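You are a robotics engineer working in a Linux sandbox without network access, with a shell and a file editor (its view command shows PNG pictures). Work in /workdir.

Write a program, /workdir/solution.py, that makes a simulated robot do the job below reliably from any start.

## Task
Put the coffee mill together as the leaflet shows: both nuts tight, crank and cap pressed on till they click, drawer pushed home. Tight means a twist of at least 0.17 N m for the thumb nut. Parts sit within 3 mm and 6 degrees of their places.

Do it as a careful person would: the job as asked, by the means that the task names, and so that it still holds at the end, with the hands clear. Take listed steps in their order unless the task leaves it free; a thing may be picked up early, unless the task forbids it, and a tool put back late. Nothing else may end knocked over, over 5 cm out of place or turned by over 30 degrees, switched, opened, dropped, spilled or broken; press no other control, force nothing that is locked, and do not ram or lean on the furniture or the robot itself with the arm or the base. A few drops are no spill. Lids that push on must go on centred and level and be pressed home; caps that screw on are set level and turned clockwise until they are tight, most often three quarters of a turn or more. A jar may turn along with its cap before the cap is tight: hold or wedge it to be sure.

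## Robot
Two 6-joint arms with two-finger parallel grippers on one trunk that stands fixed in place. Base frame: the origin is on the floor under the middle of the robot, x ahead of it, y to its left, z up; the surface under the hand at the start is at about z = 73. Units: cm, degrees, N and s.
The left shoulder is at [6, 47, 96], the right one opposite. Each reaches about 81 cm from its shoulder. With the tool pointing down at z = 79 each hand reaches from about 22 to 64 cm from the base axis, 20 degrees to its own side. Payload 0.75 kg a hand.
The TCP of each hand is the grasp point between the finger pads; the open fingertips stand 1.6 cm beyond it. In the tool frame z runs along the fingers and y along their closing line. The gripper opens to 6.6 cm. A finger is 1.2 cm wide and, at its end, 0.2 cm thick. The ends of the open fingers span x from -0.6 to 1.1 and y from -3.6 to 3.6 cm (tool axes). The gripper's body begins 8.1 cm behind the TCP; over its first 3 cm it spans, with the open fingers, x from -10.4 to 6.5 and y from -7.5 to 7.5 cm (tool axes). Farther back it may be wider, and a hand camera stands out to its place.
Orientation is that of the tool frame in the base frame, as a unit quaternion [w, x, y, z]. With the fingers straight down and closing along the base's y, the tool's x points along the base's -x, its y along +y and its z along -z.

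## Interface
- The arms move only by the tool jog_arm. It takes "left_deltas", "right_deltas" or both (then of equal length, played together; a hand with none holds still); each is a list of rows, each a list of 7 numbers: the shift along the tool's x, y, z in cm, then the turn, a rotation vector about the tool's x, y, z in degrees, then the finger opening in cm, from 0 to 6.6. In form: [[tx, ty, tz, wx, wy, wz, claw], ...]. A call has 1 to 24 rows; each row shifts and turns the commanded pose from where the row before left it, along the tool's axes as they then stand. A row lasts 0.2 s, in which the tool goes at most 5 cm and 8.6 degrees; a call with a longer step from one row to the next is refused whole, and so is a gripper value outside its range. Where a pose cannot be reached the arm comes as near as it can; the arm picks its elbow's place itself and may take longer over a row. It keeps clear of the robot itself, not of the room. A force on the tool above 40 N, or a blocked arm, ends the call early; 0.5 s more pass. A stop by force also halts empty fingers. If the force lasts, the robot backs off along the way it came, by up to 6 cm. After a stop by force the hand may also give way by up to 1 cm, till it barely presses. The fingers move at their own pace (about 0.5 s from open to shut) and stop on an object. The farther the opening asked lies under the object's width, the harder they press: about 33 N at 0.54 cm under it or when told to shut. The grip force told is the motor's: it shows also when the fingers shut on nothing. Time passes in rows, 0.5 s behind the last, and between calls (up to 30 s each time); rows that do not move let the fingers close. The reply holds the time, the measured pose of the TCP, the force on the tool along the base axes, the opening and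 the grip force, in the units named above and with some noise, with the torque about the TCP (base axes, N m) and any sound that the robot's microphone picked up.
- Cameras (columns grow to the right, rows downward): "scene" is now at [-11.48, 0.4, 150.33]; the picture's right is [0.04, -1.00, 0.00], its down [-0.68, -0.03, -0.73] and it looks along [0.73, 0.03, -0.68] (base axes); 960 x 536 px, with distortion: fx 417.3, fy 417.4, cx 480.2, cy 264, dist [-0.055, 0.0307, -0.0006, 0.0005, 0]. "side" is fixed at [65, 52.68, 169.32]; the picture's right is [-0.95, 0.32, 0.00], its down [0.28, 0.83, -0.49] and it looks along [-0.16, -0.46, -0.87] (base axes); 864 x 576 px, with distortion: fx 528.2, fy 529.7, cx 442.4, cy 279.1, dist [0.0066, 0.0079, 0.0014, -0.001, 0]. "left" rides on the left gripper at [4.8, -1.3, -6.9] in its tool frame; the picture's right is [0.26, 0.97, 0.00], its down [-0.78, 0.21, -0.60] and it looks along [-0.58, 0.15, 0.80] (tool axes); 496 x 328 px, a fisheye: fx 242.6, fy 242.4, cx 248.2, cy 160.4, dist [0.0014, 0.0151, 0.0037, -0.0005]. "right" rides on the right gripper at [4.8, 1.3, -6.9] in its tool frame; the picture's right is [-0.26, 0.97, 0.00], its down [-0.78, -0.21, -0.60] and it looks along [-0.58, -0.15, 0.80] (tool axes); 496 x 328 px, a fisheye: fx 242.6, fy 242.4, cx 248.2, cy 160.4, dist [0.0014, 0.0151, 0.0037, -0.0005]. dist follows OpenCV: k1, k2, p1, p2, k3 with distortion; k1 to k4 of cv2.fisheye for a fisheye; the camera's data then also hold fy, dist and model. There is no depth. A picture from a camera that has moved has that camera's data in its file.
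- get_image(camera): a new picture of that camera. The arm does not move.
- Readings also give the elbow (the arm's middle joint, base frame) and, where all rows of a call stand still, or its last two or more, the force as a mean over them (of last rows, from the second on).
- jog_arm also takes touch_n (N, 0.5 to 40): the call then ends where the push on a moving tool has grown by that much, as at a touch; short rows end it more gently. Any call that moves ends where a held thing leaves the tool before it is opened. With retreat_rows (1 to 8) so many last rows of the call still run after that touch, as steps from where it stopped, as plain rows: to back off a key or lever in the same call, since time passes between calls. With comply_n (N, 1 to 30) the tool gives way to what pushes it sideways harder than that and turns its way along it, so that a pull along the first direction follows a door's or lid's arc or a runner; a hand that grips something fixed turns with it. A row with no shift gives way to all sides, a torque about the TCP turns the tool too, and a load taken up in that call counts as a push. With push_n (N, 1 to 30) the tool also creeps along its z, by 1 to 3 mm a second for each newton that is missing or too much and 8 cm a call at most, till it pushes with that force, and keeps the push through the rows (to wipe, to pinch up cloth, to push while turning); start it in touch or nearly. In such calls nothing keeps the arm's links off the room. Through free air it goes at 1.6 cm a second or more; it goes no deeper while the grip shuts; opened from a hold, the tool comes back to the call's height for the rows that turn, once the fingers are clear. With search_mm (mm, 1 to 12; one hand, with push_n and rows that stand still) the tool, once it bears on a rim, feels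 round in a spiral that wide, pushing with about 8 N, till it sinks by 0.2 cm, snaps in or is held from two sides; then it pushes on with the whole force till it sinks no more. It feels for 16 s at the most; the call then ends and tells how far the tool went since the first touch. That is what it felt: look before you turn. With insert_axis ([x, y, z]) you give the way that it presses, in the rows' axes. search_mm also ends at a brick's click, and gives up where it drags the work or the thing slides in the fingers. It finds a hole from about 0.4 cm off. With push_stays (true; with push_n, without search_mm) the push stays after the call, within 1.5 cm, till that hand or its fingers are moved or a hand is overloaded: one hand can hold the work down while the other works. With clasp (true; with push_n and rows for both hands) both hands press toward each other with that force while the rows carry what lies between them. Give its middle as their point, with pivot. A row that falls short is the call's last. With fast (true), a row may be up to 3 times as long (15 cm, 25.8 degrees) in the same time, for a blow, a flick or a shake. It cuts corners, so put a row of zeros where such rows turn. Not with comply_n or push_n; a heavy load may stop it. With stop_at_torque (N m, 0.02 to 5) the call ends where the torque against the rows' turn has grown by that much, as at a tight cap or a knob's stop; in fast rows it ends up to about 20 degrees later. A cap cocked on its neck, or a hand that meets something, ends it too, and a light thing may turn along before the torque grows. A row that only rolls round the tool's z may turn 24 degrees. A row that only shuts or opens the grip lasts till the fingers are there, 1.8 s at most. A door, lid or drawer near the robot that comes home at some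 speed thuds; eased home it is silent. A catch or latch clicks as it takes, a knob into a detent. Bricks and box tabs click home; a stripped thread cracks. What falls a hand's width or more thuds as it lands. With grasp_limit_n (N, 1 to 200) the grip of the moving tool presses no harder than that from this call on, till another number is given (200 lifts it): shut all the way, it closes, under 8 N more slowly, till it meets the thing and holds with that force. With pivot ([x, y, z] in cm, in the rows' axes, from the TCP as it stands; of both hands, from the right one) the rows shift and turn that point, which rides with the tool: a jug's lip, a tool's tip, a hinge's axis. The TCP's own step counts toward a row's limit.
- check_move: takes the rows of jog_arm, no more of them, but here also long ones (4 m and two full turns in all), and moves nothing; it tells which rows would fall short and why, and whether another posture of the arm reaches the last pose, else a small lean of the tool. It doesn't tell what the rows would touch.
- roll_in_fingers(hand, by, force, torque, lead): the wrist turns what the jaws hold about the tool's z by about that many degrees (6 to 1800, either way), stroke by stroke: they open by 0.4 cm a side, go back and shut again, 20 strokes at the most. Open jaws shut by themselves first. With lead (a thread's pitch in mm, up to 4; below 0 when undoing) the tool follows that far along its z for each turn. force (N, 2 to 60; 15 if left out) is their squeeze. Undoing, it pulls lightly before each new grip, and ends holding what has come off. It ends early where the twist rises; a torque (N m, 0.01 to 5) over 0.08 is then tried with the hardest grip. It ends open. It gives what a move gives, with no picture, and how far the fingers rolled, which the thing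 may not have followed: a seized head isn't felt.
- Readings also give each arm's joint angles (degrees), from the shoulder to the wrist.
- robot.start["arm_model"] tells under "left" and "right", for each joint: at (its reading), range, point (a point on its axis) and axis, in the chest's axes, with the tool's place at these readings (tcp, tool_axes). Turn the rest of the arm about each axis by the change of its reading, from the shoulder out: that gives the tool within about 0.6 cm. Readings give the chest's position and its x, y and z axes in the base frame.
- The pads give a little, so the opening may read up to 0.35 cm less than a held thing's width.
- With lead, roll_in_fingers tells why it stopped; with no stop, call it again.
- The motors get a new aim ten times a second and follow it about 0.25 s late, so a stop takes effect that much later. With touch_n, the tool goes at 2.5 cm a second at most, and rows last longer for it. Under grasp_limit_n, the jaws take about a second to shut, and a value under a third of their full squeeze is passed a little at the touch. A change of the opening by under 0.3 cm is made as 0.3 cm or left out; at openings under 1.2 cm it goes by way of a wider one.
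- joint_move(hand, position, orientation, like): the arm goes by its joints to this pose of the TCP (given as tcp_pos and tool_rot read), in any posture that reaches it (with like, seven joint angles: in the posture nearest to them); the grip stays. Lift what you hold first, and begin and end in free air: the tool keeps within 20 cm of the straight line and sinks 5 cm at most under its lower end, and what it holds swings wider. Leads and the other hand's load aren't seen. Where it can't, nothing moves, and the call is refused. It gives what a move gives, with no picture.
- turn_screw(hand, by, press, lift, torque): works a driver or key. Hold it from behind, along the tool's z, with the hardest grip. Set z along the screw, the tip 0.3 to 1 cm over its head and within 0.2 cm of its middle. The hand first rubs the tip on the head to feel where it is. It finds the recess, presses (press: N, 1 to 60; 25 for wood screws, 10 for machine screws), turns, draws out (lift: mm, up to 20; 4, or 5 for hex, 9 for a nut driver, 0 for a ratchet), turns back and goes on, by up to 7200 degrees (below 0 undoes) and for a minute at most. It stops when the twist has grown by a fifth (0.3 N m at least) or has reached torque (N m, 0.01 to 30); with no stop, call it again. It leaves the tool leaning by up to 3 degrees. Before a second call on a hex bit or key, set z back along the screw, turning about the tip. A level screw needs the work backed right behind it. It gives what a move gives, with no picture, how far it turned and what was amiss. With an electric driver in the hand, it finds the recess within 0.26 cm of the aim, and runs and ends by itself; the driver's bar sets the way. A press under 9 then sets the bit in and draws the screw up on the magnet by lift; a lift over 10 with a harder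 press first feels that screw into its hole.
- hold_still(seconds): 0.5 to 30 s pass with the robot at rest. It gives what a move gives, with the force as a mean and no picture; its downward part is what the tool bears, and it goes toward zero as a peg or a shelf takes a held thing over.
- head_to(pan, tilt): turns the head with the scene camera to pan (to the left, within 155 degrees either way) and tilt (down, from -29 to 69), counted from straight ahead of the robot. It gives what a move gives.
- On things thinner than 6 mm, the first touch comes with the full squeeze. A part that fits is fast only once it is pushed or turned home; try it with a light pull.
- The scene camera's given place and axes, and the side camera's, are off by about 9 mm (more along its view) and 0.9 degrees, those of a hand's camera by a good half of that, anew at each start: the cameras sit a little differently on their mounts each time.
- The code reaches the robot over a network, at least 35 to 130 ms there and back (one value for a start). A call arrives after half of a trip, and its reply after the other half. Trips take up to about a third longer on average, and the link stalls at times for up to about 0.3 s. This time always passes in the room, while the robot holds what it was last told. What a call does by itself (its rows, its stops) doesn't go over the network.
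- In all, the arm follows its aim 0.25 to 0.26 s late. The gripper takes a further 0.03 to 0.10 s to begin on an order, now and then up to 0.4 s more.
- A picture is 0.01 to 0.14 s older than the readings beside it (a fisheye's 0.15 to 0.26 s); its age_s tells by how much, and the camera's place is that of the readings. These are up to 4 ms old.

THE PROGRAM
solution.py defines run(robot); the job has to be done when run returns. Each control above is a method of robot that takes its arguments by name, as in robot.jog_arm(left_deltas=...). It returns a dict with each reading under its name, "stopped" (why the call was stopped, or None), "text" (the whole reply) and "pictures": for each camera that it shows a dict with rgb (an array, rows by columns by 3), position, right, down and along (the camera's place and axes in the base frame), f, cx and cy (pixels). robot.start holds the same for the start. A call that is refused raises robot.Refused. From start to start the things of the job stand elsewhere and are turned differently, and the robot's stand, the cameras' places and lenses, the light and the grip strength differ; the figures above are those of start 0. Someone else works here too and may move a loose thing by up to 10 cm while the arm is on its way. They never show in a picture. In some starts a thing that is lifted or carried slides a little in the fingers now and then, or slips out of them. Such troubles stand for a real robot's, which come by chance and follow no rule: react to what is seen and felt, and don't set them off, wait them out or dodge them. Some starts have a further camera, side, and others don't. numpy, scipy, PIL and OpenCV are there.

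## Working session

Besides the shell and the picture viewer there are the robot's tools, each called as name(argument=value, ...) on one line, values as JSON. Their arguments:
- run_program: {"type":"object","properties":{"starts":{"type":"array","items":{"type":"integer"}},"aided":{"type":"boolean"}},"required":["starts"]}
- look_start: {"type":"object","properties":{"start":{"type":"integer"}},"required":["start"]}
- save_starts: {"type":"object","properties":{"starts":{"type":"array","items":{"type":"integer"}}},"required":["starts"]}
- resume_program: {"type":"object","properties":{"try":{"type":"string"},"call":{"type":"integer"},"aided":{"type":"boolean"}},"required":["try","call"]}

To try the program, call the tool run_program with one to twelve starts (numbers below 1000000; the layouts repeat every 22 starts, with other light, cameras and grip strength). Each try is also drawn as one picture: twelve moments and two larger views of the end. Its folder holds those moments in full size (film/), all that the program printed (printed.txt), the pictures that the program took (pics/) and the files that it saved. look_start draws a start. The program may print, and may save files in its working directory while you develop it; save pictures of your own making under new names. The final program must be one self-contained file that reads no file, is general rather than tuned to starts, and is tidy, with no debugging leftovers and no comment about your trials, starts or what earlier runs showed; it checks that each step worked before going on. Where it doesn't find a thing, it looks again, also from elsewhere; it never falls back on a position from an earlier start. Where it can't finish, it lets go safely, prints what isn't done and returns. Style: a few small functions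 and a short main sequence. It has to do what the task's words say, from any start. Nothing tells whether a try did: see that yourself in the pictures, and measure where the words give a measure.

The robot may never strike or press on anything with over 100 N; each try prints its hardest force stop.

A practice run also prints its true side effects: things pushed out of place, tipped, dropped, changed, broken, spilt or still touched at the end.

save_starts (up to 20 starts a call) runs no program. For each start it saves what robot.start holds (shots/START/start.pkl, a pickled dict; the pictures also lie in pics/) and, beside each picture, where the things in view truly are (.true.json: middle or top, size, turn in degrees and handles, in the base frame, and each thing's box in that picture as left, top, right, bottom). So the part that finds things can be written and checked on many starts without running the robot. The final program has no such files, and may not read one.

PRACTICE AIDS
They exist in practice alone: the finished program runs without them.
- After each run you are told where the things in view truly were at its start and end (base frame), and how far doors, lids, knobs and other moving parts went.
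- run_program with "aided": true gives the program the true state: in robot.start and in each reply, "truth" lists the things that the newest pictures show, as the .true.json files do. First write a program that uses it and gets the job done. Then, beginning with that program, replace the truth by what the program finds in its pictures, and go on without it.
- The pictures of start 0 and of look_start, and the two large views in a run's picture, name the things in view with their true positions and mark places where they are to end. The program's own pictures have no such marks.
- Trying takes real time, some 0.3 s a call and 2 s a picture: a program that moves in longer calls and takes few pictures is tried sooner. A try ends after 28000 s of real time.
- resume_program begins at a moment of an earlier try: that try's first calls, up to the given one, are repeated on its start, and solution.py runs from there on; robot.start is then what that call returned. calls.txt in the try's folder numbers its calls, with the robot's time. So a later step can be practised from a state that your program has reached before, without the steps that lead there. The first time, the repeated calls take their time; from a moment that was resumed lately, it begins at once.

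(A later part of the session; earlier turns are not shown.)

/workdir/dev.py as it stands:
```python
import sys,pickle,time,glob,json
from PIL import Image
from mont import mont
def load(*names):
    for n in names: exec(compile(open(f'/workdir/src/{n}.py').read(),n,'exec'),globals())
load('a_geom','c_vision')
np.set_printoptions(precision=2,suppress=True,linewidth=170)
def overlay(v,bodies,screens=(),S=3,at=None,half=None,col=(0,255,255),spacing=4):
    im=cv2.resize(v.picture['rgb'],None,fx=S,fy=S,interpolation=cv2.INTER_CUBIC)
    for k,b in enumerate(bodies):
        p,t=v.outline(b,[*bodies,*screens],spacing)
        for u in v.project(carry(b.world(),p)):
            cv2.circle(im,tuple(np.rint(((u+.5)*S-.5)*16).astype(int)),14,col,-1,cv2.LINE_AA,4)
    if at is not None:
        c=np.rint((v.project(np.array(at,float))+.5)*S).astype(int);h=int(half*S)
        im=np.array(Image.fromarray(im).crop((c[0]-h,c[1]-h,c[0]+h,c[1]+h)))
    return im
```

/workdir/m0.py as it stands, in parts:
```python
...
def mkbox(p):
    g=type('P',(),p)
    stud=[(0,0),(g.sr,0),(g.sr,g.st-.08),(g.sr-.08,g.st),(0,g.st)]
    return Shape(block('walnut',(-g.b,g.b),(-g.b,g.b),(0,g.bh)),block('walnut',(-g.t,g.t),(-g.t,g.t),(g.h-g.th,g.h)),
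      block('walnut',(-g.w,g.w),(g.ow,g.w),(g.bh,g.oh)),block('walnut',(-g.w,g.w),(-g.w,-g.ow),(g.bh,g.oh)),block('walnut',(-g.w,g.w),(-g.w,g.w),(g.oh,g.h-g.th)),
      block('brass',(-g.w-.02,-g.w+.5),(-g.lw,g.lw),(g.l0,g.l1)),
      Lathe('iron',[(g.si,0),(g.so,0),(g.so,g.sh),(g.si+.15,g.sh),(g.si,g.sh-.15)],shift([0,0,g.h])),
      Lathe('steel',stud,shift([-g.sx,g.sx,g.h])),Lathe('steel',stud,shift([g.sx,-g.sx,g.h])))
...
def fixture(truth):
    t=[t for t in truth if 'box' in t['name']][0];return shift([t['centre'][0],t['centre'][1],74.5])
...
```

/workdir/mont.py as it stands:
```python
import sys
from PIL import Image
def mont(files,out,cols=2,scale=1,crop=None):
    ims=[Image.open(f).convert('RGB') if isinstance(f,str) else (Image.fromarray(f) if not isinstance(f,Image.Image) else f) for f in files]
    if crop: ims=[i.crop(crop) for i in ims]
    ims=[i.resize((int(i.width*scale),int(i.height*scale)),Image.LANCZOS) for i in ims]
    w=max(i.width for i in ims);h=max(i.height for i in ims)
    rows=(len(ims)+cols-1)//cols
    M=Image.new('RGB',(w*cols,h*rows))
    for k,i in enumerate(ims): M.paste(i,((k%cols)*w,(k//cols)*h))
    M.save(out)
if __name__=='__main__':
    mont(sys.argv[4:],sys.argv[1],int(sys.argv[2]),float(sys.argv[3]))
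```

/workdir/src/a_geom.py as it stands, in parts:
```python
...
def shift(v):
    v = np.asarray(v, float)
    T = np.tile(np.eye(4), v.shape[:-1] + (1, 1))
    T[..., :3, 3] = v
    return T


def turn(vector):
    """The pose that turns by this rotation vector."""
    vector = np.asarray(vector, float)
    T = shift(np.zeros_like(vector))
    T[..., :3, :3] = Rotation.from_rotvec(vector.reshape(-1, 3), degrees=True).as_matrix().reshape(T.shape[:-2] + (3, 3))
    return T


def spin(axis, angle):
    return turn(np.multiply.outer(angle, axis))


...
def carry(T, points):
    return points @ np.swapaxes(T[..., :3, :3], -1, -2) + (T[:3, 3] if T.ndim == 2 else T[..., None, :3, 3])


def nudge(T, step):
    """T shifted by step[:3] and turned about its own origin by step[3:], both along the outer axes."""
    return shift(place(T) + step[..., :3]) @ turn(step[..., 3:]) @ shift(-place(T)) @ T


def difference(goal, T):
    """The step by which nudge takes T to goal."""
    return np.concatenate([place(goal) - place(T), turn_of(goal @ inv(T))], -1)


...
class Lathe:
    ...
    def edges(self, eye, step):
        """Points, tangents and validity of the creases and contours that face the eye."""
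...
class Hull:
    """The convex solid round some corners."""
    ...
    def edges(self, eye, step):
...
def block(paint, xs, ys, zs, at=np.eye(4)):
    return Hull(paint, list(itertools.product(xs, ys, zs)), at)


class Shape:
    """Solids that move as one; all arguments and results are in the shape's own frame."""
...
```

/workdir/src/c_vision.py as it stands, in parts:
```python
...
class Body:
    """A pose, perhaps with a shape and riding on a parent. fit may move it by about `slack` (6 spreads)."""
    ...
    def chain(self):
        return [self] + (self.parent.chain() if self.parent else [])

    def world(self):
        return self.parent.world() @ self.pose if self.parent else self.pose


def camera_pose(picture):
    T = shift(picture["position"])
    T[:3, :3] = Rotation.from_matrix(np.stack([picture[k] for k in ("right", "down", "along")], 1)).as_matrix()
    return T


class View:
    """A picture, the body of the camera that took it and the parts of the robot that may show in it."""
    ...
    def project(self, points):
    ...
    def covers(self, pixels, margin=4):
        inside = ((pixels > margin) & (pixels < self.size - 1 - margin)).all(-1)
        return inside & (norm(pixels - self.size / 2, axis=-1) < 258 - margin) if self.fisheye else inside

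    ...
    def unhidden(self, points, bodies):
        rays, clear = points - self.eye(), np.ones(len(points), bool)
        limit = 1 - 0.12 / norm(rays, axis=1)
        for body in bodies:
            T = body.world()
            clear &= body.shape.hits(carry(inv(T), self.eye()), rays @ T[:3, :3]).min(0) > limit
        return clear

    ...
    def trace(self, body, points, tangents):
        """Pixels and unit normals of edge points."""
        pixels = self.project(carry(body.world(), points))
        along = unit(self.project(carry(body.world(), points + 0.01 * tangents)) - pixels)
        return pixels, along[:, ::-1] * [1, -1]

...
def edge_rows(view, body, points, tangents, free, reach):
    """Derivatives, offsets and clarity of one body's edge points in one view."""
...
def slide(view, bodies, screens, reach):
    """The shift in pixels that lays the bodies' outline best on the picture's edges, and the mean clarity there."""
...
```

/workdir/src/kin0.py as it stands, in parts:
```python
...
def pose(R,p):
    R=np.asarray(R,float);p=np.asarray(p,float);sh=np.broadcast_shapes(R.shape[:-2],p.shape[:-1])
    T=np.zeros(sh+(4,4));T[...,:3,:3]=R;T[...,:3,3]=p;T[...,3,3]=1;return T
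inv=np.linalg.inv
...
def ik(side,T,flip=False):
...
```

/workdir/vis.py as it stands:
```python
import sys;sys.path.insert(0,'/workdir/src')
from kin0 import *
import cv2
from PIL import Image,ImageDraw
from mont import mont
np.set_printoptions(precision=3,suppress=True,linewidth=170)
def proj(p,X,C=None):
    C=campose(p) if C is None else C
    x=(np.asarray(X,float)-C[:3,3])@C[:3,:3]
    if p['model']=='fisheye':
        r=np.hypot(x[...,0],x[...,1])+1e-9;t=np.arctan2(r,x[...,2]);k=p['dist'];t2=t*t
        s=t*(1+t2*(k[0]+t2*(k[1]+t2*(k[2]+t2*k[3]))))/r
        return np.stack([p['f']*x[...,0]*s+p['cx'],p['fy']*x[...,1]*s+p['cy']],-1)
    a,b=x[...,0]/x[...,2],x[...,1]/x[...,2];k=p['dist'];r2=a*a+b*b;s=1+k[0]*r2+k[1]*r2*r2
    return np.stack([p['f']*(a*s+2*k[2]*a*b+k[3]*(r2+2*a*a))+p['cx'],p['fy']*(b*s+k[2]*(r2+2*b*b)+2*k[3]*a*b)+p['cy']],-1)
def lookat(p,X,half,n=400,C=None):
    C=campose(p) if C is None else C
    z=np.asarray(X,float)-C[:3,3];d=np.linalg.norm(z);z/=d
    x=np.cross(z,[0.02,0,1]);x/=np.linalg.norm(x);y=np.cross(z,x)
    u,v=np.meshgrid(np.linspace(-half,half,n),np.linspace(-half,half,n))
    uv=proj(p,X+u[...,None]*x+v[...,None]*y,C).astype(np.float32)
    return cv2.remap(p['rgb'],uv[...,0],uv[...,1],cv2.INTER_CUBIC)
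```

View /workdir/v/a.png

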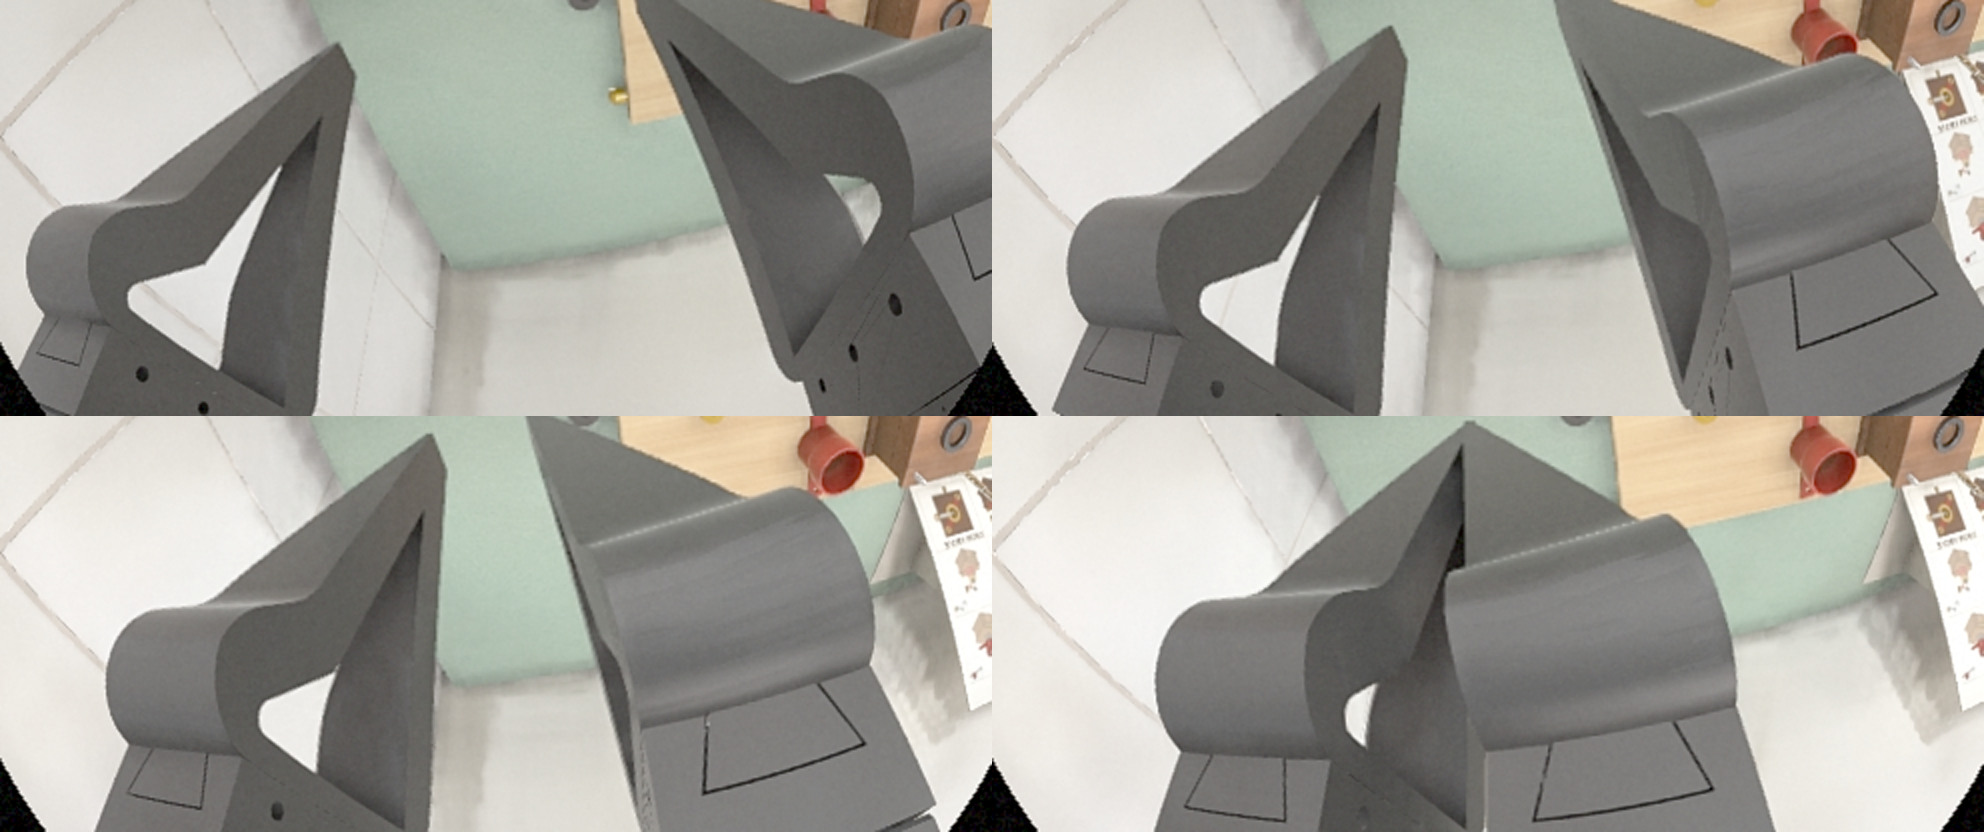

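```bash
cd /workdir; cat > tri.py <<'E'
from dev import *
from scipy.optimize import least_squares
import vis
D=pickle.load(open('runs/006_start0/log.pkl','rb'))
e=[e for e in D['log'] if e['tag']=='own' and e['side']=='right'][0]
C=inv(e['T'])@camera_pose(e['pic']);v=View(e['pic'],Body(None,C))
G=[6.57,3.5,2.01,0]
P=dict(A=[(337,42),(401,26),(432,17),(477,5)],B=[(355,77),(416,62),(446,54)],C=[(321,119),(388,102),(421,96)],D=[(205,263),(288,259),(333,256)],
E=[(100,322),(188,337),(243,340),(340,345)],F=[(46,314),(98,323),(132,328),(190,335)],G=[(128,190),(180,185),(208,184),(265,178)],H=[(172,203),(256,190),(310,183),(395,171)],
I=[(285,407),(362,412),(405,414)],K=[(88,262),(165,263),(216,268),(313,275)],Lo=[(27,262),(76,265),(106,268),(164,268)])
for k,uv in P.items():
    uv=np.array(uv)/2-.25+[0,120]
    r=least_squares(lambda x:np.concatenate([v.project(x-Y*g/2)-u for g,u in zip(G,uv)]),[0,0,-2.]);print(k,r.x,np.abs(r.fun).max().round(1))
print(C)
E
python3 tri.py
```

```text
A [ 0.324 -0.328  2.061] 0.7
B [-0.657 -0.318  2.041] 0.4
C [-0.442 -0.606  0.4  ] 0.8
D [ 0.418 -0.963 -3.742] 0.8
E [ 1.641 -0.806 -5.487] 1.0
F [ 1.38  -2.838 -5.362] 0.5
G [ 1.028 -3.124 -2.706] 2.2
H [ 1.641 -0.613 -3.651] 0.6
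I [-2.372 -1.066 -4.966] 0.3
K [ 2.081 -0.93  -5.013] 4.8
Lo [ 2.031 -2.814 -4.961] 1.2
[[-0.254 -0.776 -0.577  4.762]
 [ 0.967 -0.203 -0.152  1.256]
 [ 0.001 -0.597  0.803 -6.871]
 [ 0.     0.     0.     1.   ]]
```

```bash
cd /workdir; cat > pf.py <<'E'
from dev import *
from scipy.sparse import lil_matrix
def P_(p): return type('P',(),p)
def paramfit(build,p,keys,cases,reaches=(6,4,4,3,3,2,2),psig=.3,spacing=3,quiet=False):
    """cases: list of (view, bodies, screens); build(p)->dict name->Shape; bodies with .name in dict get that shape"""
    p0=dict(p);free=list(dict.fromkeys(n for v,bs,sc in cases for b in [*bs,v.camera] for n in b.chain() if n.slack is not None))
    idx={n:i for i,n in enumerate(free)};K=len(keys);N=K+6*len(free)
    for reach in reaches:
        S=build(p);Sd=[build({**p,k:p[k]+1e-3}) for k in keys];blocks=[]
        for v,bs,sc in cases:
            for b in [*bs,*sc,*v.robot_parts]:
                if getattr(b,'name',None) in S:b.shape=S[b.name]
        for v,bs,sc in cases:
            for b in bs:
                T=b.world();eye=carry(inv(T),v.eye());st=spacing*max(8,norm(eye-b.shape.middle))/v.f
                pts,tan,ok=b.shape.edges(eye,st);ok&=v.covers(v.project(carry(T,pts)))
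                if getattr(b,'keep',None):ok&=b.keep(pts)
                ii=np.flatnonzero(ok)
                if len(ii)==0:continue
                ii=ii[v.unhidden(carry(T,pts[ii]),{*bs,*sc,*v.robot_parts})]
                if len(ii)==0:continue
                loc=[n for n in dict.fromkeys(b.chain()+v.camera.chain()) if n in idx]
                rows,off,cl=edge_rows(v,b,pts[ii],tan[ii],loc,reach);J=np.zeros((len(ii),K))
                if getattr(b,'name',None) in S:
                    px,nn=v.trace(b,pts[ii],tan[ii])
                    for k in range(K):
                        q=Sd[k][b.name].edges(eye,st)[0]
                        if len(q)==len(pts) and np.abs(q-pts)[ii].max()<.05:J[:,k]=((v.project(carry(T,q[ii]))-px)*nn).sum(1)/1e-3
                cols=np.concatenate([np.arange(K)]+[K+6*idx[n]+np.arange(6) for n in loc]).astype(int)
                blocks.append((cols,np.hstack([J,rows]),off,cl*min(1,200/len(ii))))
        prior=np.concatenate([np.full(K,psig)]+[n.slack for n in free])**-2.
        pull=prior*np.concatenate([[p0[k]-p[k] for k in keys]]+[difference(n.anchor,n.pose) for n in free]);step=np.zeros(N)
        for scale in (reach,reach/2,reach/4,reach/4):
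            H=np.diag(prior);g=pull.copy()
            for cols,J,off,cl in blocks:
                W=J.T*(cl/(1+((off-J@step[cols])/scale)**2)/(.5*reach)**2);H[np.ix_(cols,cols)]+=W@J;g[cols]+=W@off
            step=np.linalg.solve(H,g)
        for k in range(K):p[keys[k]]+=step[k]
        for n,i in idx.items():n.pose=nudge(n.pose,step[K+6*i:K+6*i+6])
    sd=np.sqrt(np.diag(inv(H))[:K])
    sup=np.concatenate([cl*np.exp(-(off-J@step[cols])**2) for cols,J,off,cl in blocks]).sum()/np.concatenate([b[3] for b in blocks]).sum()
    if not quiet:print(' '.join(f'{k}={p[k]:.2f}'+('?' if s>.05 else '') for k,s in zip(keys,sd)),'| inliers',round(sup,2))
    S=build(p)
    for v,bs,sc in cases:
        for b in [*bs,*sc]:
            if getattr(b,'name',None) in S:b.shape=S[b.name]
    return p
def named(name,b): b.name=name;return b
E
cat > m1.py <<'E'
from pf import *
FP=dict(x0=-.5,x1=.5,t=.2,a0=-2.0,a1=1.7,i0=.35,i1=.35,o0=2.3,o1=2.4)
def mkf(p):
    g=P_(p);c=np.array([(g.x0,0,1.6),(g.x1,0,1.6),(g.x0,g.t,1.6),(g.x1,g.t,1.6),(g.a0,g.i0,-3.7),(g.a1,g.i0,-3.7),(g.a0,g.o1,-3.7),(g.a1,g.o1,-3.7)])
    return {'f+':Shape(Hull('black',c)),'f-':Shape(Hull('black',c*[1,-1,1]))}
cases=[];mounts=[];S=mkf(FP)
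for run in ('006_start0','006_start2','006_start3'):
    D=pickle.load(open(f'runs/{run}/log.pkl','rb'))
    for side in('left','right'):
        es=[e for e in D['log'] if e['tag']=='own' and e['side']==side and e['last'][side+'_finger_gap']>1]
        cam=Body(None,inv(es[0]['T'])@camera_pose(es[0]['pic']),(.4,.3));cs=[]
        for e in es:
            g=e['last'][side+'_finger_gap'];fs=[named('f+',Body(S['f+'],shift(Y*g/2))),named('f-',Body(S['f-'],shift(-Y*g/2)))]
            for f in fs:f.keep=lambda p:p[:,2]>-2
            cs.append((View(e['pic'],cam),fs,[]))
        best=[]
        for dz in np.arange(-.9,1,.3):
            cam.pose=nudge(cam.anchor,np.array([0,0,dz,0,0,0]));d,s=slide(cs[-1][0],cs[-1][1],[],24);best.append((s,cam.pose@shift([-d[0]*9/242,-d[1]*9/242,0])))
        cam.pose=max(best,key=lambda b:b[0])[1];cases+=cs;mounts.append(cam)
paramfit(mkf,FP,[],cases,reaches=(10,8,6,6,4,4))
for r in range(2):paramfit(mkf,FP,['x1','t','a0','a1','i0','o1'],cases)
for m in mounts:print(difference(m.pose,m.anchor))
mont([overlay(*cases[i],S=2)[200:] for i in (3,2,5,22)],'v/a.png',2)
E
python3 m1.py
```

```text
 | inliers 0.71
x1=0.48 t=0.16 a0=-2.42 a1=1.51 i0=0.52 o1=2.52 | inliers 0.89
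x1=0.48 t=0.16 a0=-2.39 a1=1.53 i0=0.52 o1=2.51 | inliers 0.89
[-0.46 -0.02  0.32  0.42 -0.22 -0.13]
[ 0.19  0.35 -0.52 -0.3  -0.18  0.46]
[ 0.17 -0.79  0.4   0.08  0.05 -0.06]
[-0.28  0.06  1.27  0.13  0.36 -0.63]
[-1.16  0.44  0.59  0.18 -0.21  0.31]
[-0.39  0.23  0.01 -0.83  0.11 -0.06]
```

View /workdir/v/a.png

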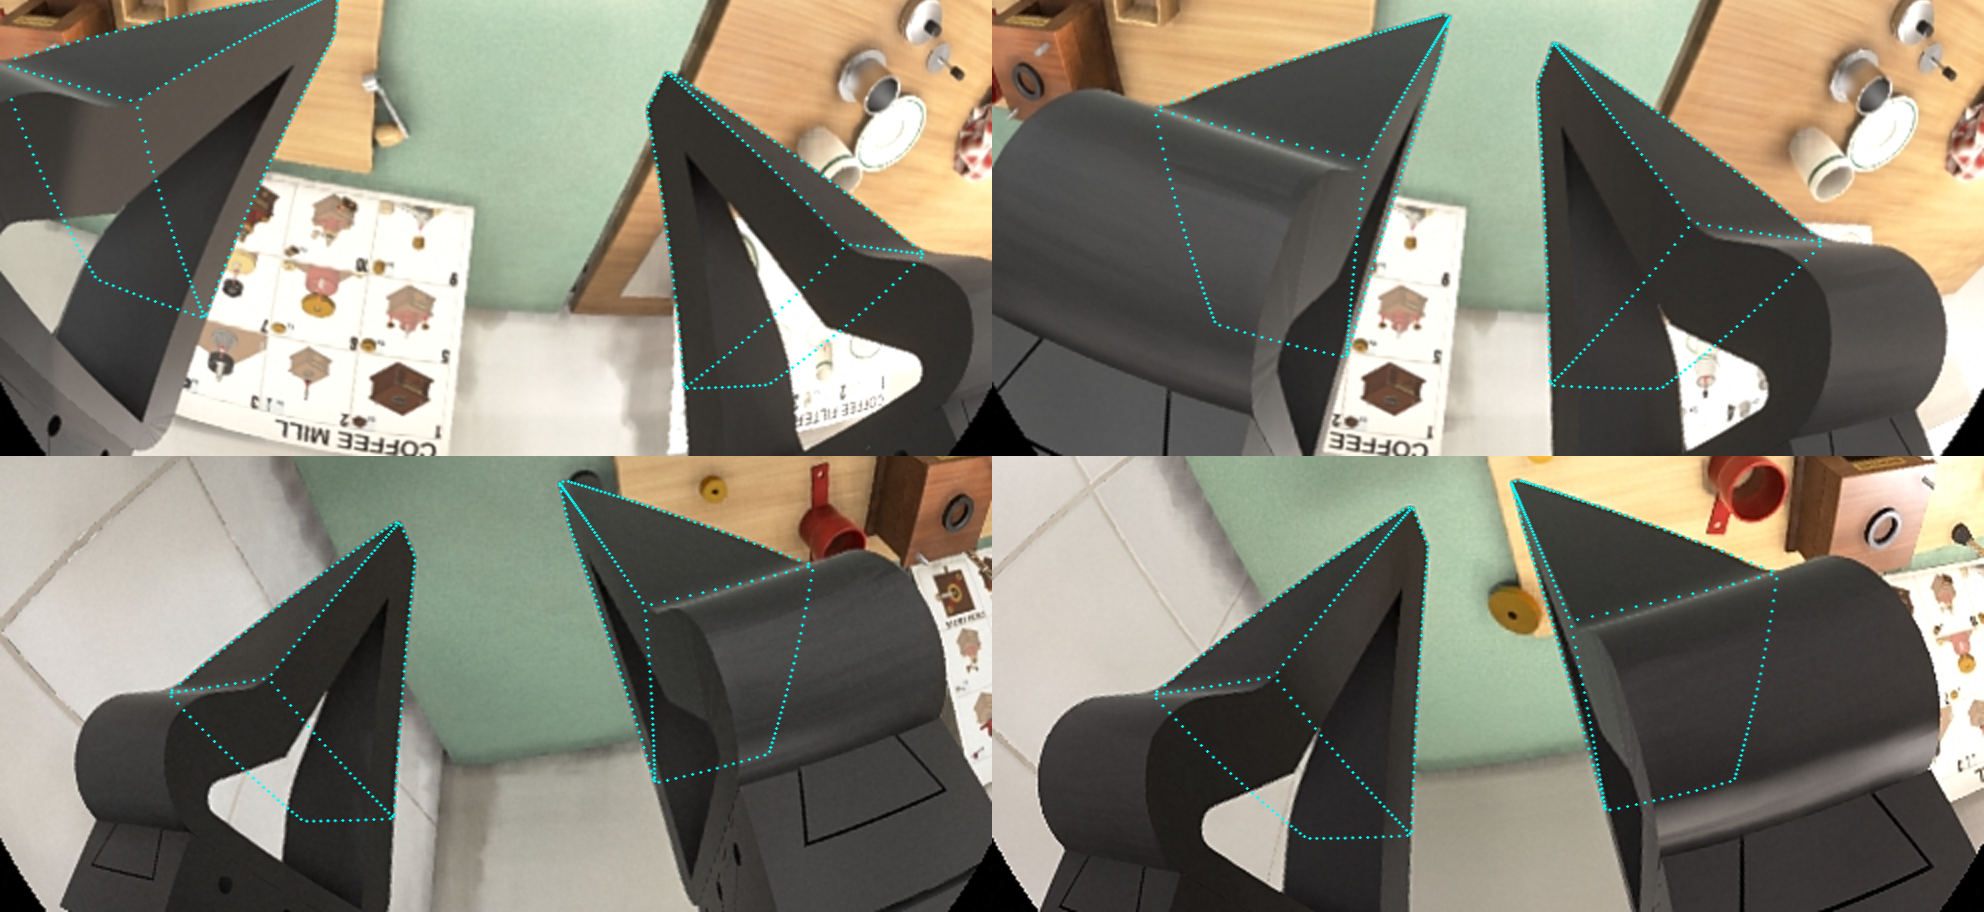

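```bash
cd /workdir; cat > common.py <<'E'
from pf import *
import m0
def finger(s):
    wedge=[(x,y,1.6) for x in(-.5,.48) for y in(0,.16)]+[(x,y,-3.7) for x in(-2.39,1.53) for y in(.52,2.51)]
    kn=[(x,y,z) for x,z in[(1.53,-3.7),(2.1,-4.3),(2.4,-5.1),(2.2,-5.8),(1.8,-8.1),(-2.3,-8.1),(-3,-5.5),(-2.39,-3.7)] for y in(.55,2.65)]
    return Shape(Hull('black',np.array(wedge)*[1,s,1])),Shape(Hull('black',np.array(kn)*[1,s,1]))
FING={s:finger(s) for s in(1,-1)}
def fingers(hand,g): return [Body(FING[s][k],shift(Y*s*g/2),parent=hand) for k in(0,1) for s in(1,-1)]
def calib_mount(pics,gaps,C0):
    cam=Body(None,C0,(.6,.4));best=[]
    fs=fingers(None,gaps[0]);v=View(pics[0],cam,fs)
    for dz in np.arange(-1.5,1.6,.3):
        cam.pose=C0@shift(Z*dz);d,s=slide(v,fs[:2],[],36);best.append((s,cam.pose@shift([-d[0]*8.5/242,-d[1]*8.5/242,0])))
    cam.pose=max(best,key=lambda b:b[0])[1]
    cases=[]
    for p,g in zip(pics,gaps):
        fs=fingers(None,g)
        for f in fs:f.keep=lambda p:p[:,2]>-2
        cases.append((View(p,cam,fs),fs[:2],[]))
    paramfit(lambda p:{}, {},[],cases,reaches=(10,8,6,4,3,2,2),quiet=True)
    return cam.pose
def loadrun(run):
    D=pickle.load(open(f'runs/{run}/log.pkl','rb'));D['mount']={}
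    for side in('left','right'):
        es=[e for e in D['log'] if e['camera']==side];C0=inv(es[0]['T'])@camera_pose(es[0]['pic'])
        own=[e for e in es if e['tag']=='own' and e['last'][side+'_finger_gap']>1][::-1] or es[::5]
        D['mount'][side]=calib_mount([e['pic'] for e in own],[e['last'][side+'_finger_gap'] for e in own],C0)
        for e in es:
            e['hand']=Body(None,e['T'],(.8,3));e['view']=View(e['pic'],Body(None,D['mount'][side],parent=e['hand']),fingers(e['hand'],e['last'][side+'_finger_gap']))
    D['F']=m0.fixture(D['truth']);return D
def localise(e,B,screens=(),rolls=(-6,-3,0,3,6),reach=24):
    v,h=e['view'],e['hand'];M=v.camera.pose;T0=h.pose;res=[]
    for r in rolls:
        h.pose=T0@M@spin(Z,r)@inv(M);d,s=slide(v,B,screens,reach)
        h.pose=h.pose@M@turn(np.degrees([d[1],-d[0],0])/v.f)@inv(M);res.append((s,h.pose))
    out=[]
    for s,T in sorted(res,key=lambda r:-r[0])[:3]:
        h.pose=T;fit([v],B,screens,reaches=(10,8,6,6,4,4,3,2));out.append((sum(b.support*b.points for b in B)/(1e-6+sum(b.points for b in B)),h.pose))
    e['support'],h.pose=max(out,key=lambda r:r[0])
E
cat > m2.py <<'E'
from common import *
BOX=m0.BOX;cases=[];Ds={}
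for run in ('006_start0','006_start2','006_start3'):
    D=Ds[run]=loadrun(run);B=[named('box',Body(m0.mkbox(BOX),D['F'])),named('board',Body(m0.BOARD,D['F']))]
    for e in D['log']:
        if e['tag']=='box':localise(e,B);cases.append((e['view'],B,[]));e['B']=B
def mk(p):return dict(box=m0.mkbox(p),board=Shape(block('wood',(p['x0'],p['x1']),(-p['y1'],p['y1']),(-1.5,0))))
BOX.update(x0=-14,x1=12,y1=35)
for r in range(2):
    paramfit(mk,BOX,[k for k in BOX if k not in('x0','x1','y1')],cases[::2])
    for D in Ds.values():
        for e in D['log']:
            if e['tag']=='box':
                e['B'][0].shape=m0.mkbox(BOX);e['hand'].pose=e['T'];localise(e,e['B'])
paramfit(mk,BOX,list(BOX),cases,reaches=(3,2,2))
pickle.dump({r:[dict(side=e['side'],q=e['q'],qc=e['qc'],T=e['T'],true=e['hand'].pose,sup=e['support'],spread=e['hand'].spread,last=e['last']) for e in D['log'] if e['tag']=='box'] for r,D in Ds.items()},open('armerr.pkl','wb'))
print(np.array([e['support'] for e in Ds['006_start0']['log'] if e['tag']=='box']))
es=[e for e in Ds['006_start0']['log'] if e['tag']=='box']
mont([overlay(e['view'],e['B'],S=3,at=Ds['006_start0']['F'][:3,3]+[0,0,4.5],half=105) for e in es[3::9]],'v/a.png',3)
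E
time python3 m2.py
```

```text
b=6.38 bh=0.93 w=5.60 t=5.99 th=0.71 h=7.61 so=2.09 si=1.35 sh=0.72 sx=4.44 sr=0.29 st=1.75 ow=2.93 oh=4.59 lw=3.05 l0=5.14 l1=6.51 | inliers 0.8
b=6.39 bh=0.95 w=5.60 t=5.98 th=0.72 h=7.61 so=2.09 si=1.35 sh=0.72 sx=4.44 sr=0.29 st=1.74 ow=2.92 oh=4.60 lw=3.05 l0=5.14 l1=6.51 | inliers 0.8
b=6.29 bh=0.94 w=5.53 t=5.89 th=0.71 h=7.51 so=2.06 si=1.33 sh=0.71 sx=4.38 sr=0.28 st=1.72 ow=2.88 oh=4.54 lw=3.00 l0=5.07 l1=6.42 x0=-13.82 x1=11.82 y1=34.58 | inliers 0.8
[0.66 0.66 0.69 0.58 0.58 0.62 0.57 0.55 0.61 0.7  0.72 0.73 0.6  0.58 0.55 0.62 0.61 0.63 0.67 0.71 0.68 0.66 0.66 0.65 0.54 0.52 0.53 0.61 0.54 0.56 0.71 0.53 0.55
 0.65 0.64 0.43 0.62 0.66 0.68 0.71 0.64 0.69 0.71 0.68 0.69 0.72 0.77 0.59 0.65 0.66 0.6  0.69 0.64 0.71 0.7  0.59]
real	4m9.443s
user	5m44.321s
sys	0m1.558s
```

View /workdir/v/a.png

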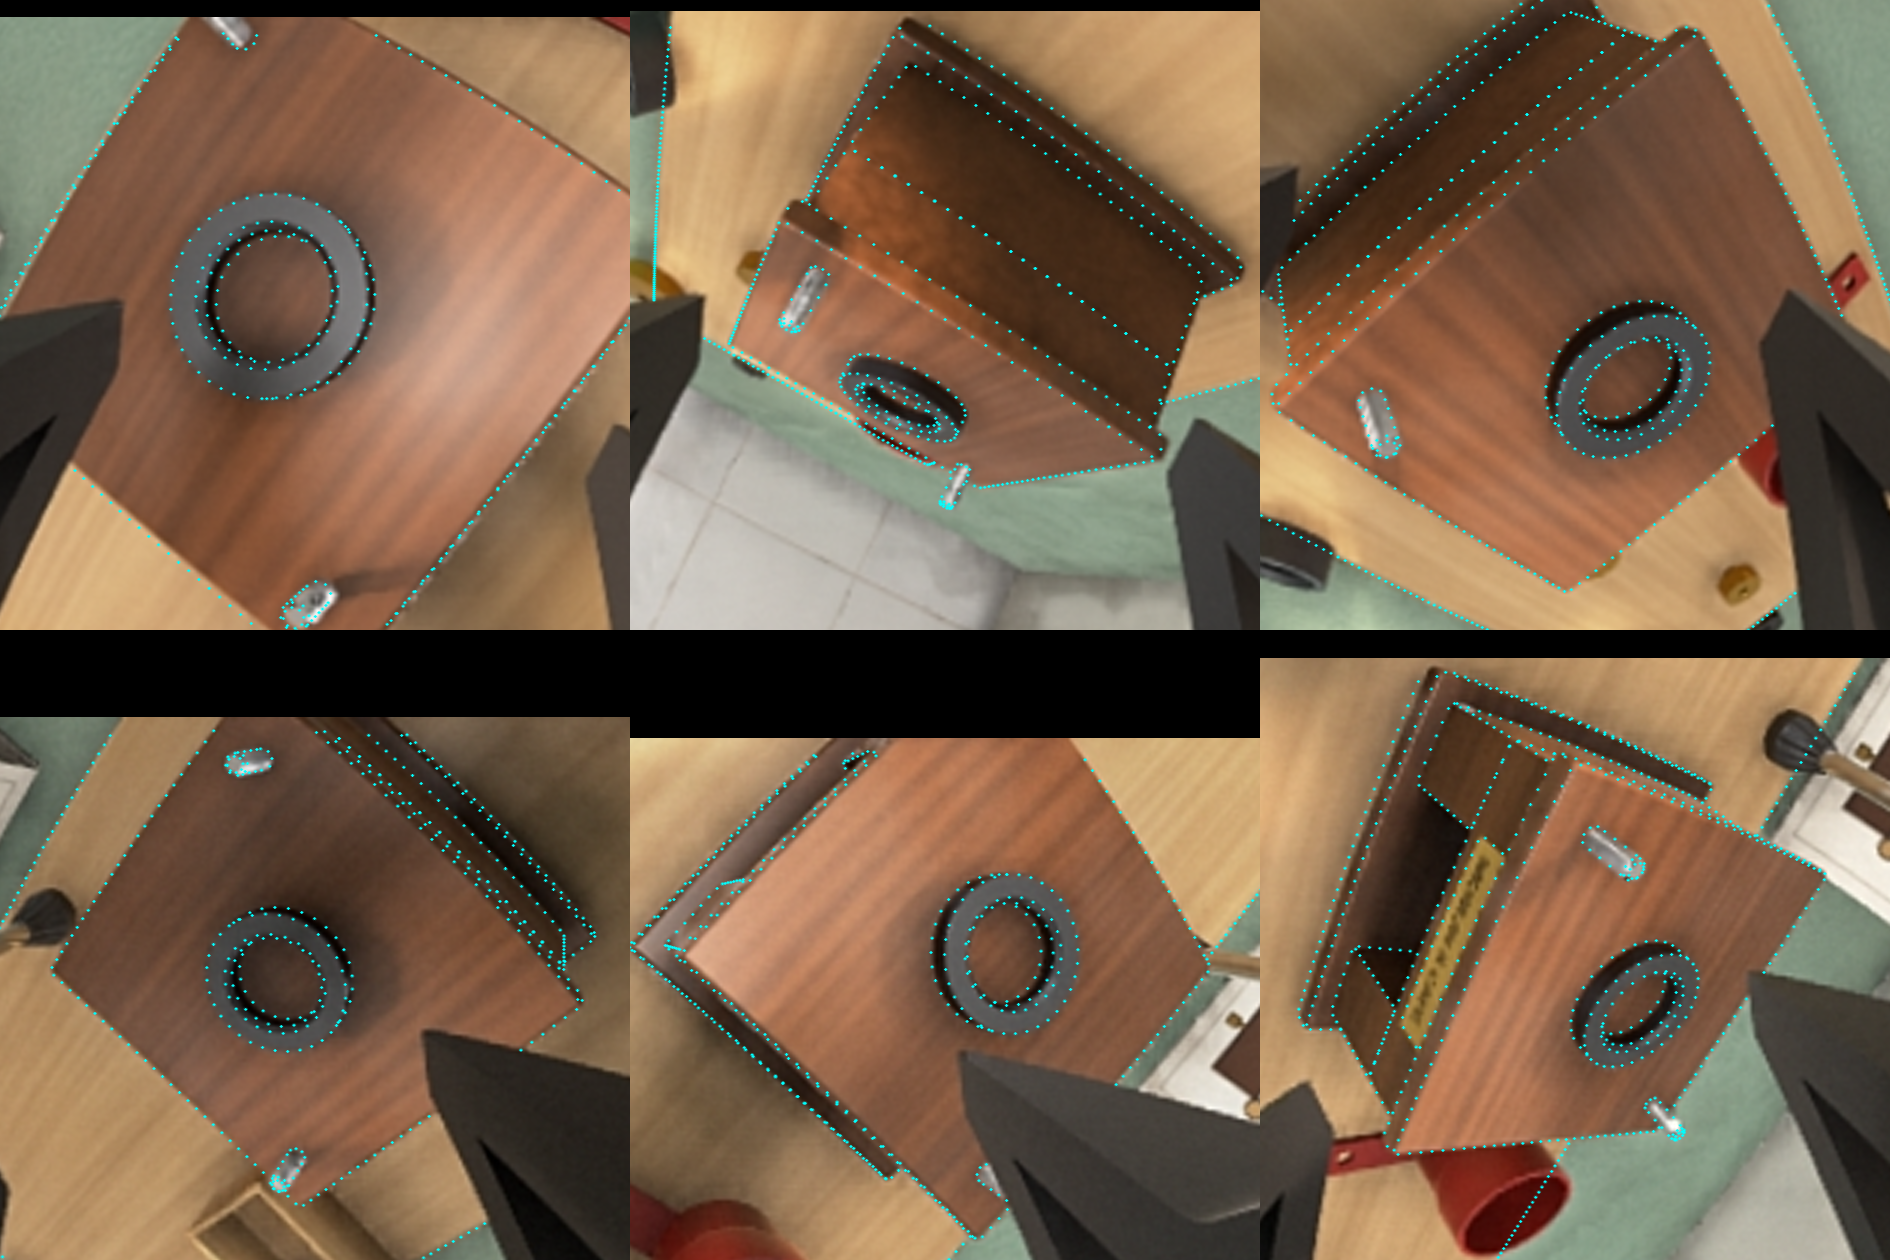

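```bash
cd /workdir; sed -i '1i import os;os.environ["OMP_NUM_THREADS"]=os.environ["OPENBLAS_NUM_THREADS"]="1"' dev.py; sed -i 's/^BOX=dict.*/BOX=dict(b=6.4,bh=.95,w=5.6,t=5.98,th=.72,h=7.6,so=2.09,si=1.35,sh=.72,sx=4.44,sr=.29,st=1.73,ow=2.92,oh=4.6,lw=3.05,l0=5.14,l1=6.51)/' m0.py
cat > m3.py <<'E'
from common import *
A=pickle.load(open('armerr.pkl','rb'))
for run in A:
    D=loadrun(run);B=[Body(m0.mkbox(m0.BOX),D['F']),Body(m0.BOARD,D['F'])]
    for e,a in zip([e for e in D['log'] if e['tag']=='box'],A[run]):
        e['hand'].pose=a['true'];fit([e['view']],B,reaches=(4,3,2,2));a['true']=e['hand'].pose;a['spread']=e['hand'].spread
pickle.dump(A,open('armerr.pkl','wb'))
E
python3 m3.py; cat > m4.py <<'E'
from dev import *
import kin0
A=pickle.load(open('armerr.pkl','rb'))
np.set_printoptions(precision=1)
for run in list(A)[:1]:
  for side in('left','right'):
    print(run,side)
    for a in A[run]:
        if a['side']!=side:continue
        print(a['q'].round().astype(int),'dq',kin0.ik(side,a['true'])-kin0.ik(side,a['T']),'d',difference(a['true'],a['T']))
E
python3 m4.py
```

```text
Traceback (most recent call last):
  File "/workdir/m4.py", line 2, in <module>
    import kin0
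ModuleNotFoundError: No module named 'kin0'
```

```bash
cd /workdir; sed -i 's/^import sys,pickle,time,glob,json/import sys,pickle,time,glob,json;sys.path.insert(0,"\/workdir\/src")/' dev.py; python3 m4.py
```

```text
006_start0 left
[-48  57  32   9  74 -93] dq [-1.1  0.4 -0.7  2.3  0.8  2.6] d [-0.4 -0.3  0.1  2.7 -1.7 -3.3]
[-48  57  32  10  73 -93] dq [-1.   1.2 -2.5  1.9  1.9  3. ] d [-0.3 -0.3  0.1  2.7 -1.3 -3.4]
[-48  45  60  18  54 -54] dq [-1.  -0.3  0.9  2.6  0.   2.3] d [-0.4 -0.1  0.   3.1 -1.7 -3.8]
[ -48   45   59    9   47 -164] dq [-0.3 -0.3  0.5  0.5 -1.3  2.5] d [-0.  -0.4  0.3  0.5 -1.8 -2.8]
[-50  24 103  52  15  -8] dq [-0.4 -0.   0.4  4.1  0.   1.2] d [-0.1 -0.  -0.   3.1 -2.6 -3.7]
[-57  55  31  19  75 -99] dq [-1.   0.8 -1.4  2.1  1.2  3. ] d [-0.4 -0.3  0.1  2.9 -1.7 -3.1]
[ -59   57   30   21   74 -101] dq [-1.   0.6 -1.2  1.9  1.   3.1] d [-0.4 -0.3  0.2  2.8 -1.7 -3.2]
[-50  30  98  71  24 -32] dq [-0.5 -0.1  0.6  4.4  0.3  0.8] d [-0.1 -0.1  0.1  3.4 -2.6 -3.5]
[-38  46  54  -5  60  28] dq [-0.5 -0.6  1.1  2.2 -0.   3.1] d [-0.3  0.3 -0.   2.7 -1.8 -3.8]
[-34  55  32 -28  82 -75] dq [-1.1  0.4 -1.3  2.3  1.3  2.2] d [-0.4 -0.2 -0.1  1.8 -2.2 -3.4]
[-59  52  50  42  64  94] dq [-0.5  0.4 -1.4  1.7  1.   4.1] d [ 0.1 -0.3  0.8  3.4 -1.5 -3.2]
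[-58  53  50  44  66  93] dq [-0.4  0.5 -1.8  1.6  1.2  4.3] d [ 0.2 -0.3  0.8  3.5 -1.1 -3.1]
[-20  40  76 -53  58  73] dq [-0.2 -0.3  0.4  2.3  0.8  3.3] d [-0.6  0.4 -0.4  1.9 -2.4 -4. ]
[-53  28  99  51  29 -17] dq [-0.6 -0.2  0.6  3.2  0.3  1.8] d [-0.2 -0.   0.2  3.2 -2.2 -3.7]
[ -63   43   66   40   52 -115] dq [-0.4 -0.4  0.   0.5 -0.   3.8] d [-0.3 -0.3  0.5  2.3 -1.  -3.6]
[-41  50  41  -4  76  13] dq [-0.6 -1.   1.6  2.1 -0.3  3.2] d [-0.2  0.3  0.   2.2 -1.7 -3.7]
[-42  52  39  -5  78  15] dq [-0.7 -1.3  2.3  2.3 -0.7  2.9] d [-0.3  0.3 -0.   2.2 -1.9 -3.6]
[ -59   42   66   34   50 -112] dq [-1.   0.6 -1.1  1.8  1.2  3.1] d [-0.3 -0.5  0.2  3.2 -1.8 -3.4]
[-60  58  36  41  81 -25] dq [-0.8 -2.3  4.6  2.4 -1.8  1.4] d [-0.4  0.2  0.4  2.9 -1.2 -3.1]
[-29  50  46 -35  76 -92] dq [-1.   0.8 -2.2  2.3  1.7  2. ] d [-0.3 -0.4 -0.   1.7 -2.2 -3.8]
[-42  46  54   0  56  96] dq [-0.1  0.4 -1.2  1.5  1.2  3.9] d [ 0.2  0.2  0.1  2.6 -1.6 -4. ]
[-38  46  55   1  58  98] dq [-0.2  0.6 -1.6  1.6  1.5  3.9] d [ 0.3  0.2  0.2  2.8 -1.4 -4.1]
[-34  57  35 -30  81  68] dq [-0.3 -0.1  0.4  1.9  0.3  3.7] d [-0.1  0.4 -0.4  1.3 -2.4 -3.6]
[-43  55  40   3  71 100] dq [-0.2  0.9 -2.1  1.6  1.7  3.9] d [ 0.3  0.2  0.2  2.4 -1.3 -3.9]
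[-25  41  88 -76  54  32] dq [-0.9 -0.5  1.   1.6 -0.2  3.7] d [-1.1 -0.3 -0.4  1.2 -3.3 -3.8]
[-30  31 105 -82  22 126] dq [ 0.1  0.2  0.6 -0.6  1.   6.6] d [-0.5 -0.  -0.4  1.7 -2.8 -4.7]
[-29  29 105 -80  22 125] dq [-0.1  0.   0.7 -0.3  0.7  6.2] d [-0.5 -0.  -0.4  2.  -2.8 -4.6]
[-47  31  92  53  24 -46] dq [-0.8 -0.1  0.9  4.9  0.3  0.1] d [-0.3 -0.1 -0.   3.6 -2.5 -3.3]
006_start0 right
[ 68  53  64 -62  55 130] dq [ 0.9  0.6 -0.6 -1.1  0.3 -0.4] d [-0.6  0.6 -0.  -0.9 -1.   1.4]
[ 65  54  64 -65  54 132] dq [ 0.8  0.8 -1.2 -0.6  0.6 -0.9] d [-0.4  0.7 -0.  -1.  -0.8  1.1]
[  42   51   36    2   70 -100] dq [-0.1 -0.5  0.5 -0.4 -0.5 -1.7] d [ 0.2 -0.2  0.3 -0.5 -1.1  1.4]
[ 66  64  34 -46  75 120] dq [ 0.8  2.1 -4.3  0.2  2.2 -2.7] d [-0.5  0.6  0.1 -1.3  0.   1. ]
[ 62  22 111 -82  31  76] dq [ 1.2 -0.3  0.3 -0.   1.3 -0.9] d [-0.7  0.2  0.2 -1.2 -0.9  0.9]
[ 40  42  50   3  76 -55] dq [ 0.1 -1.4  2.1 -0.8 -1.2 -1.5] d [-0.1 -0.4  0.2 -0.6 -1.1  1.5]
[ 40  40  48   3  77 -56] dq [-0.  -1.2  1.7 -0.6 -0.8 -1.6] d [-0.1 -0.3  0.2 -0.5 -0.9  1.4]
[  15   40   91   77   51 -158] dq [-0.2  0.2 -0.6 -1.5  0.3 -1.3] d [ 0.1 -0.2 -0.1 -1.  -1.7  1.7]
[ 40  46  57  19  49 -34] dq [ 0.4 -1.4  2.7 -0.6 -1.8 -1.6] d [-0.4 -0.2 -0.  -0.7 -1.6  1.3]
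[ 49  58  23  -8  81 102] dq [ 0.7  1.1 -2.5 -0.6  1.4 -0.9] d [-0.4  0.5  0.2 -0.6 -0.6  1.3]
[36 48 48 17 69 65] dq [ 0.8 -0.7  0.7 -1.  -0.3 -0.7] d [-0.4  0.3  0.2 -0.7 -1.1  1.4]
[36 45 51 16 72 64] dq [ 0.7 -0.8  1.  -0.7 -0.5 -1. ] d [-0.4  0.3  0.2 -0.4 -1.   1.6]
[ 43  40  52  -7  70 -47] dq [ 0.  -1.2  1.8 -0.6 -1.  -1.5] d [-0.1 -0.3  0.3 -0.6 -0.9  1.6]
[  32   46   47   24   64 -130] dq [-0.1  0.1 -0.5 -0.4  0.2 -1.5] d [ 0.2 -0.1  0.1 -0.4 -1.2  1.3]
[ 48  45  46  -4  63 133] dq [ 0.7  0.6 -1.6 -0.7  0.9 -0.9] d [-0.2  0.5  0.3 -0.6 -0.9  1.4]
[  34   44   51    7   56 -145] dq [-0.1  0.4 -1.3 -0.2  0.6 -1.6] d [ 0.3  0.   0.3 -0.6 -0.9  1.4]
[  33   42   50    8   58 -143] dq [-0.1  0.6 -1.7 -0.3  1.  -1.6] d [ 0.3 -0.   0.3 -0.8 -0.8  1.3]
[42 48 51  6 51 88] dq [ 0.8 -0.1 -0.3 -0.8  0.1 -0.6] d [-0.4  0.5  0.3 -0.6 -1.   1.4]
[ 44  47  44   5  58 157] dq [ 0.3  1.  -2.7 -0.5  1.5 -1.1] d [ 0.   0.4  0.4 -0.6 -0.9  1.4]
[  21   57   41   41   69 -135] dq [-0.2  0.6 -1.1 -0.6  0.5 -1.5] d [ 0.2 -0.2 -0.1 -0.5 -1.4  1.4]
[ 61  52  44 -32  69 120] dq [ 0.9  0.7 -1.4 -0.8  0.8 -0.8] d [-0.5  0.6  0.1 -0.9 -0.7  1.2]
[ 59  52  43 -33  70 121] dq [ 0.9  0.5 -0.8 -1.1  0.4 -0.4] d [-0.4  0.6  0.1 -0.8 -0.9  1.2]
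[  29   63   28   20   70 -125] dq [-0.2  0.6 -1.2 -0.3  0.5 -1.7] d [ 0.3 -0.2 -0.  -0.4 -1.   1.5]
[  35   54   40   22   64 -164] dq [ 0.   0.8 -1.9 -0.4  0.8 -1.1] d [ 0.3  0.1  0.2 -0.2 -1.1  1.3]
[ 45  37  78  -2  24 166] dq [ 0.4  0.  -0.8 -0.1  0.3 -1.5] d [-0.1  0.5  0.5 -0.5 -1.1  1.7]
[45 51 37  5 69 93] dq [ 0.8 -0.5  0.5 -0.8 -0.3 -0.7] d [-0.5  0.4  0.3 -0.5 -1.   1.4]
[44 52 36  5 71 93] dq [ 0.7 -0.  -0.5 -0.7  0.3 -0.7] d [-0.4  0.4  0.3 -0.5 -0.9  1.4]
[43 36 72  2 47 16] dq [ 0.8 -1.   1.8 -1.6 -1.2  0. ] d [-0.6  0.1  0.1 -0.9 -1.3  1.3]
```

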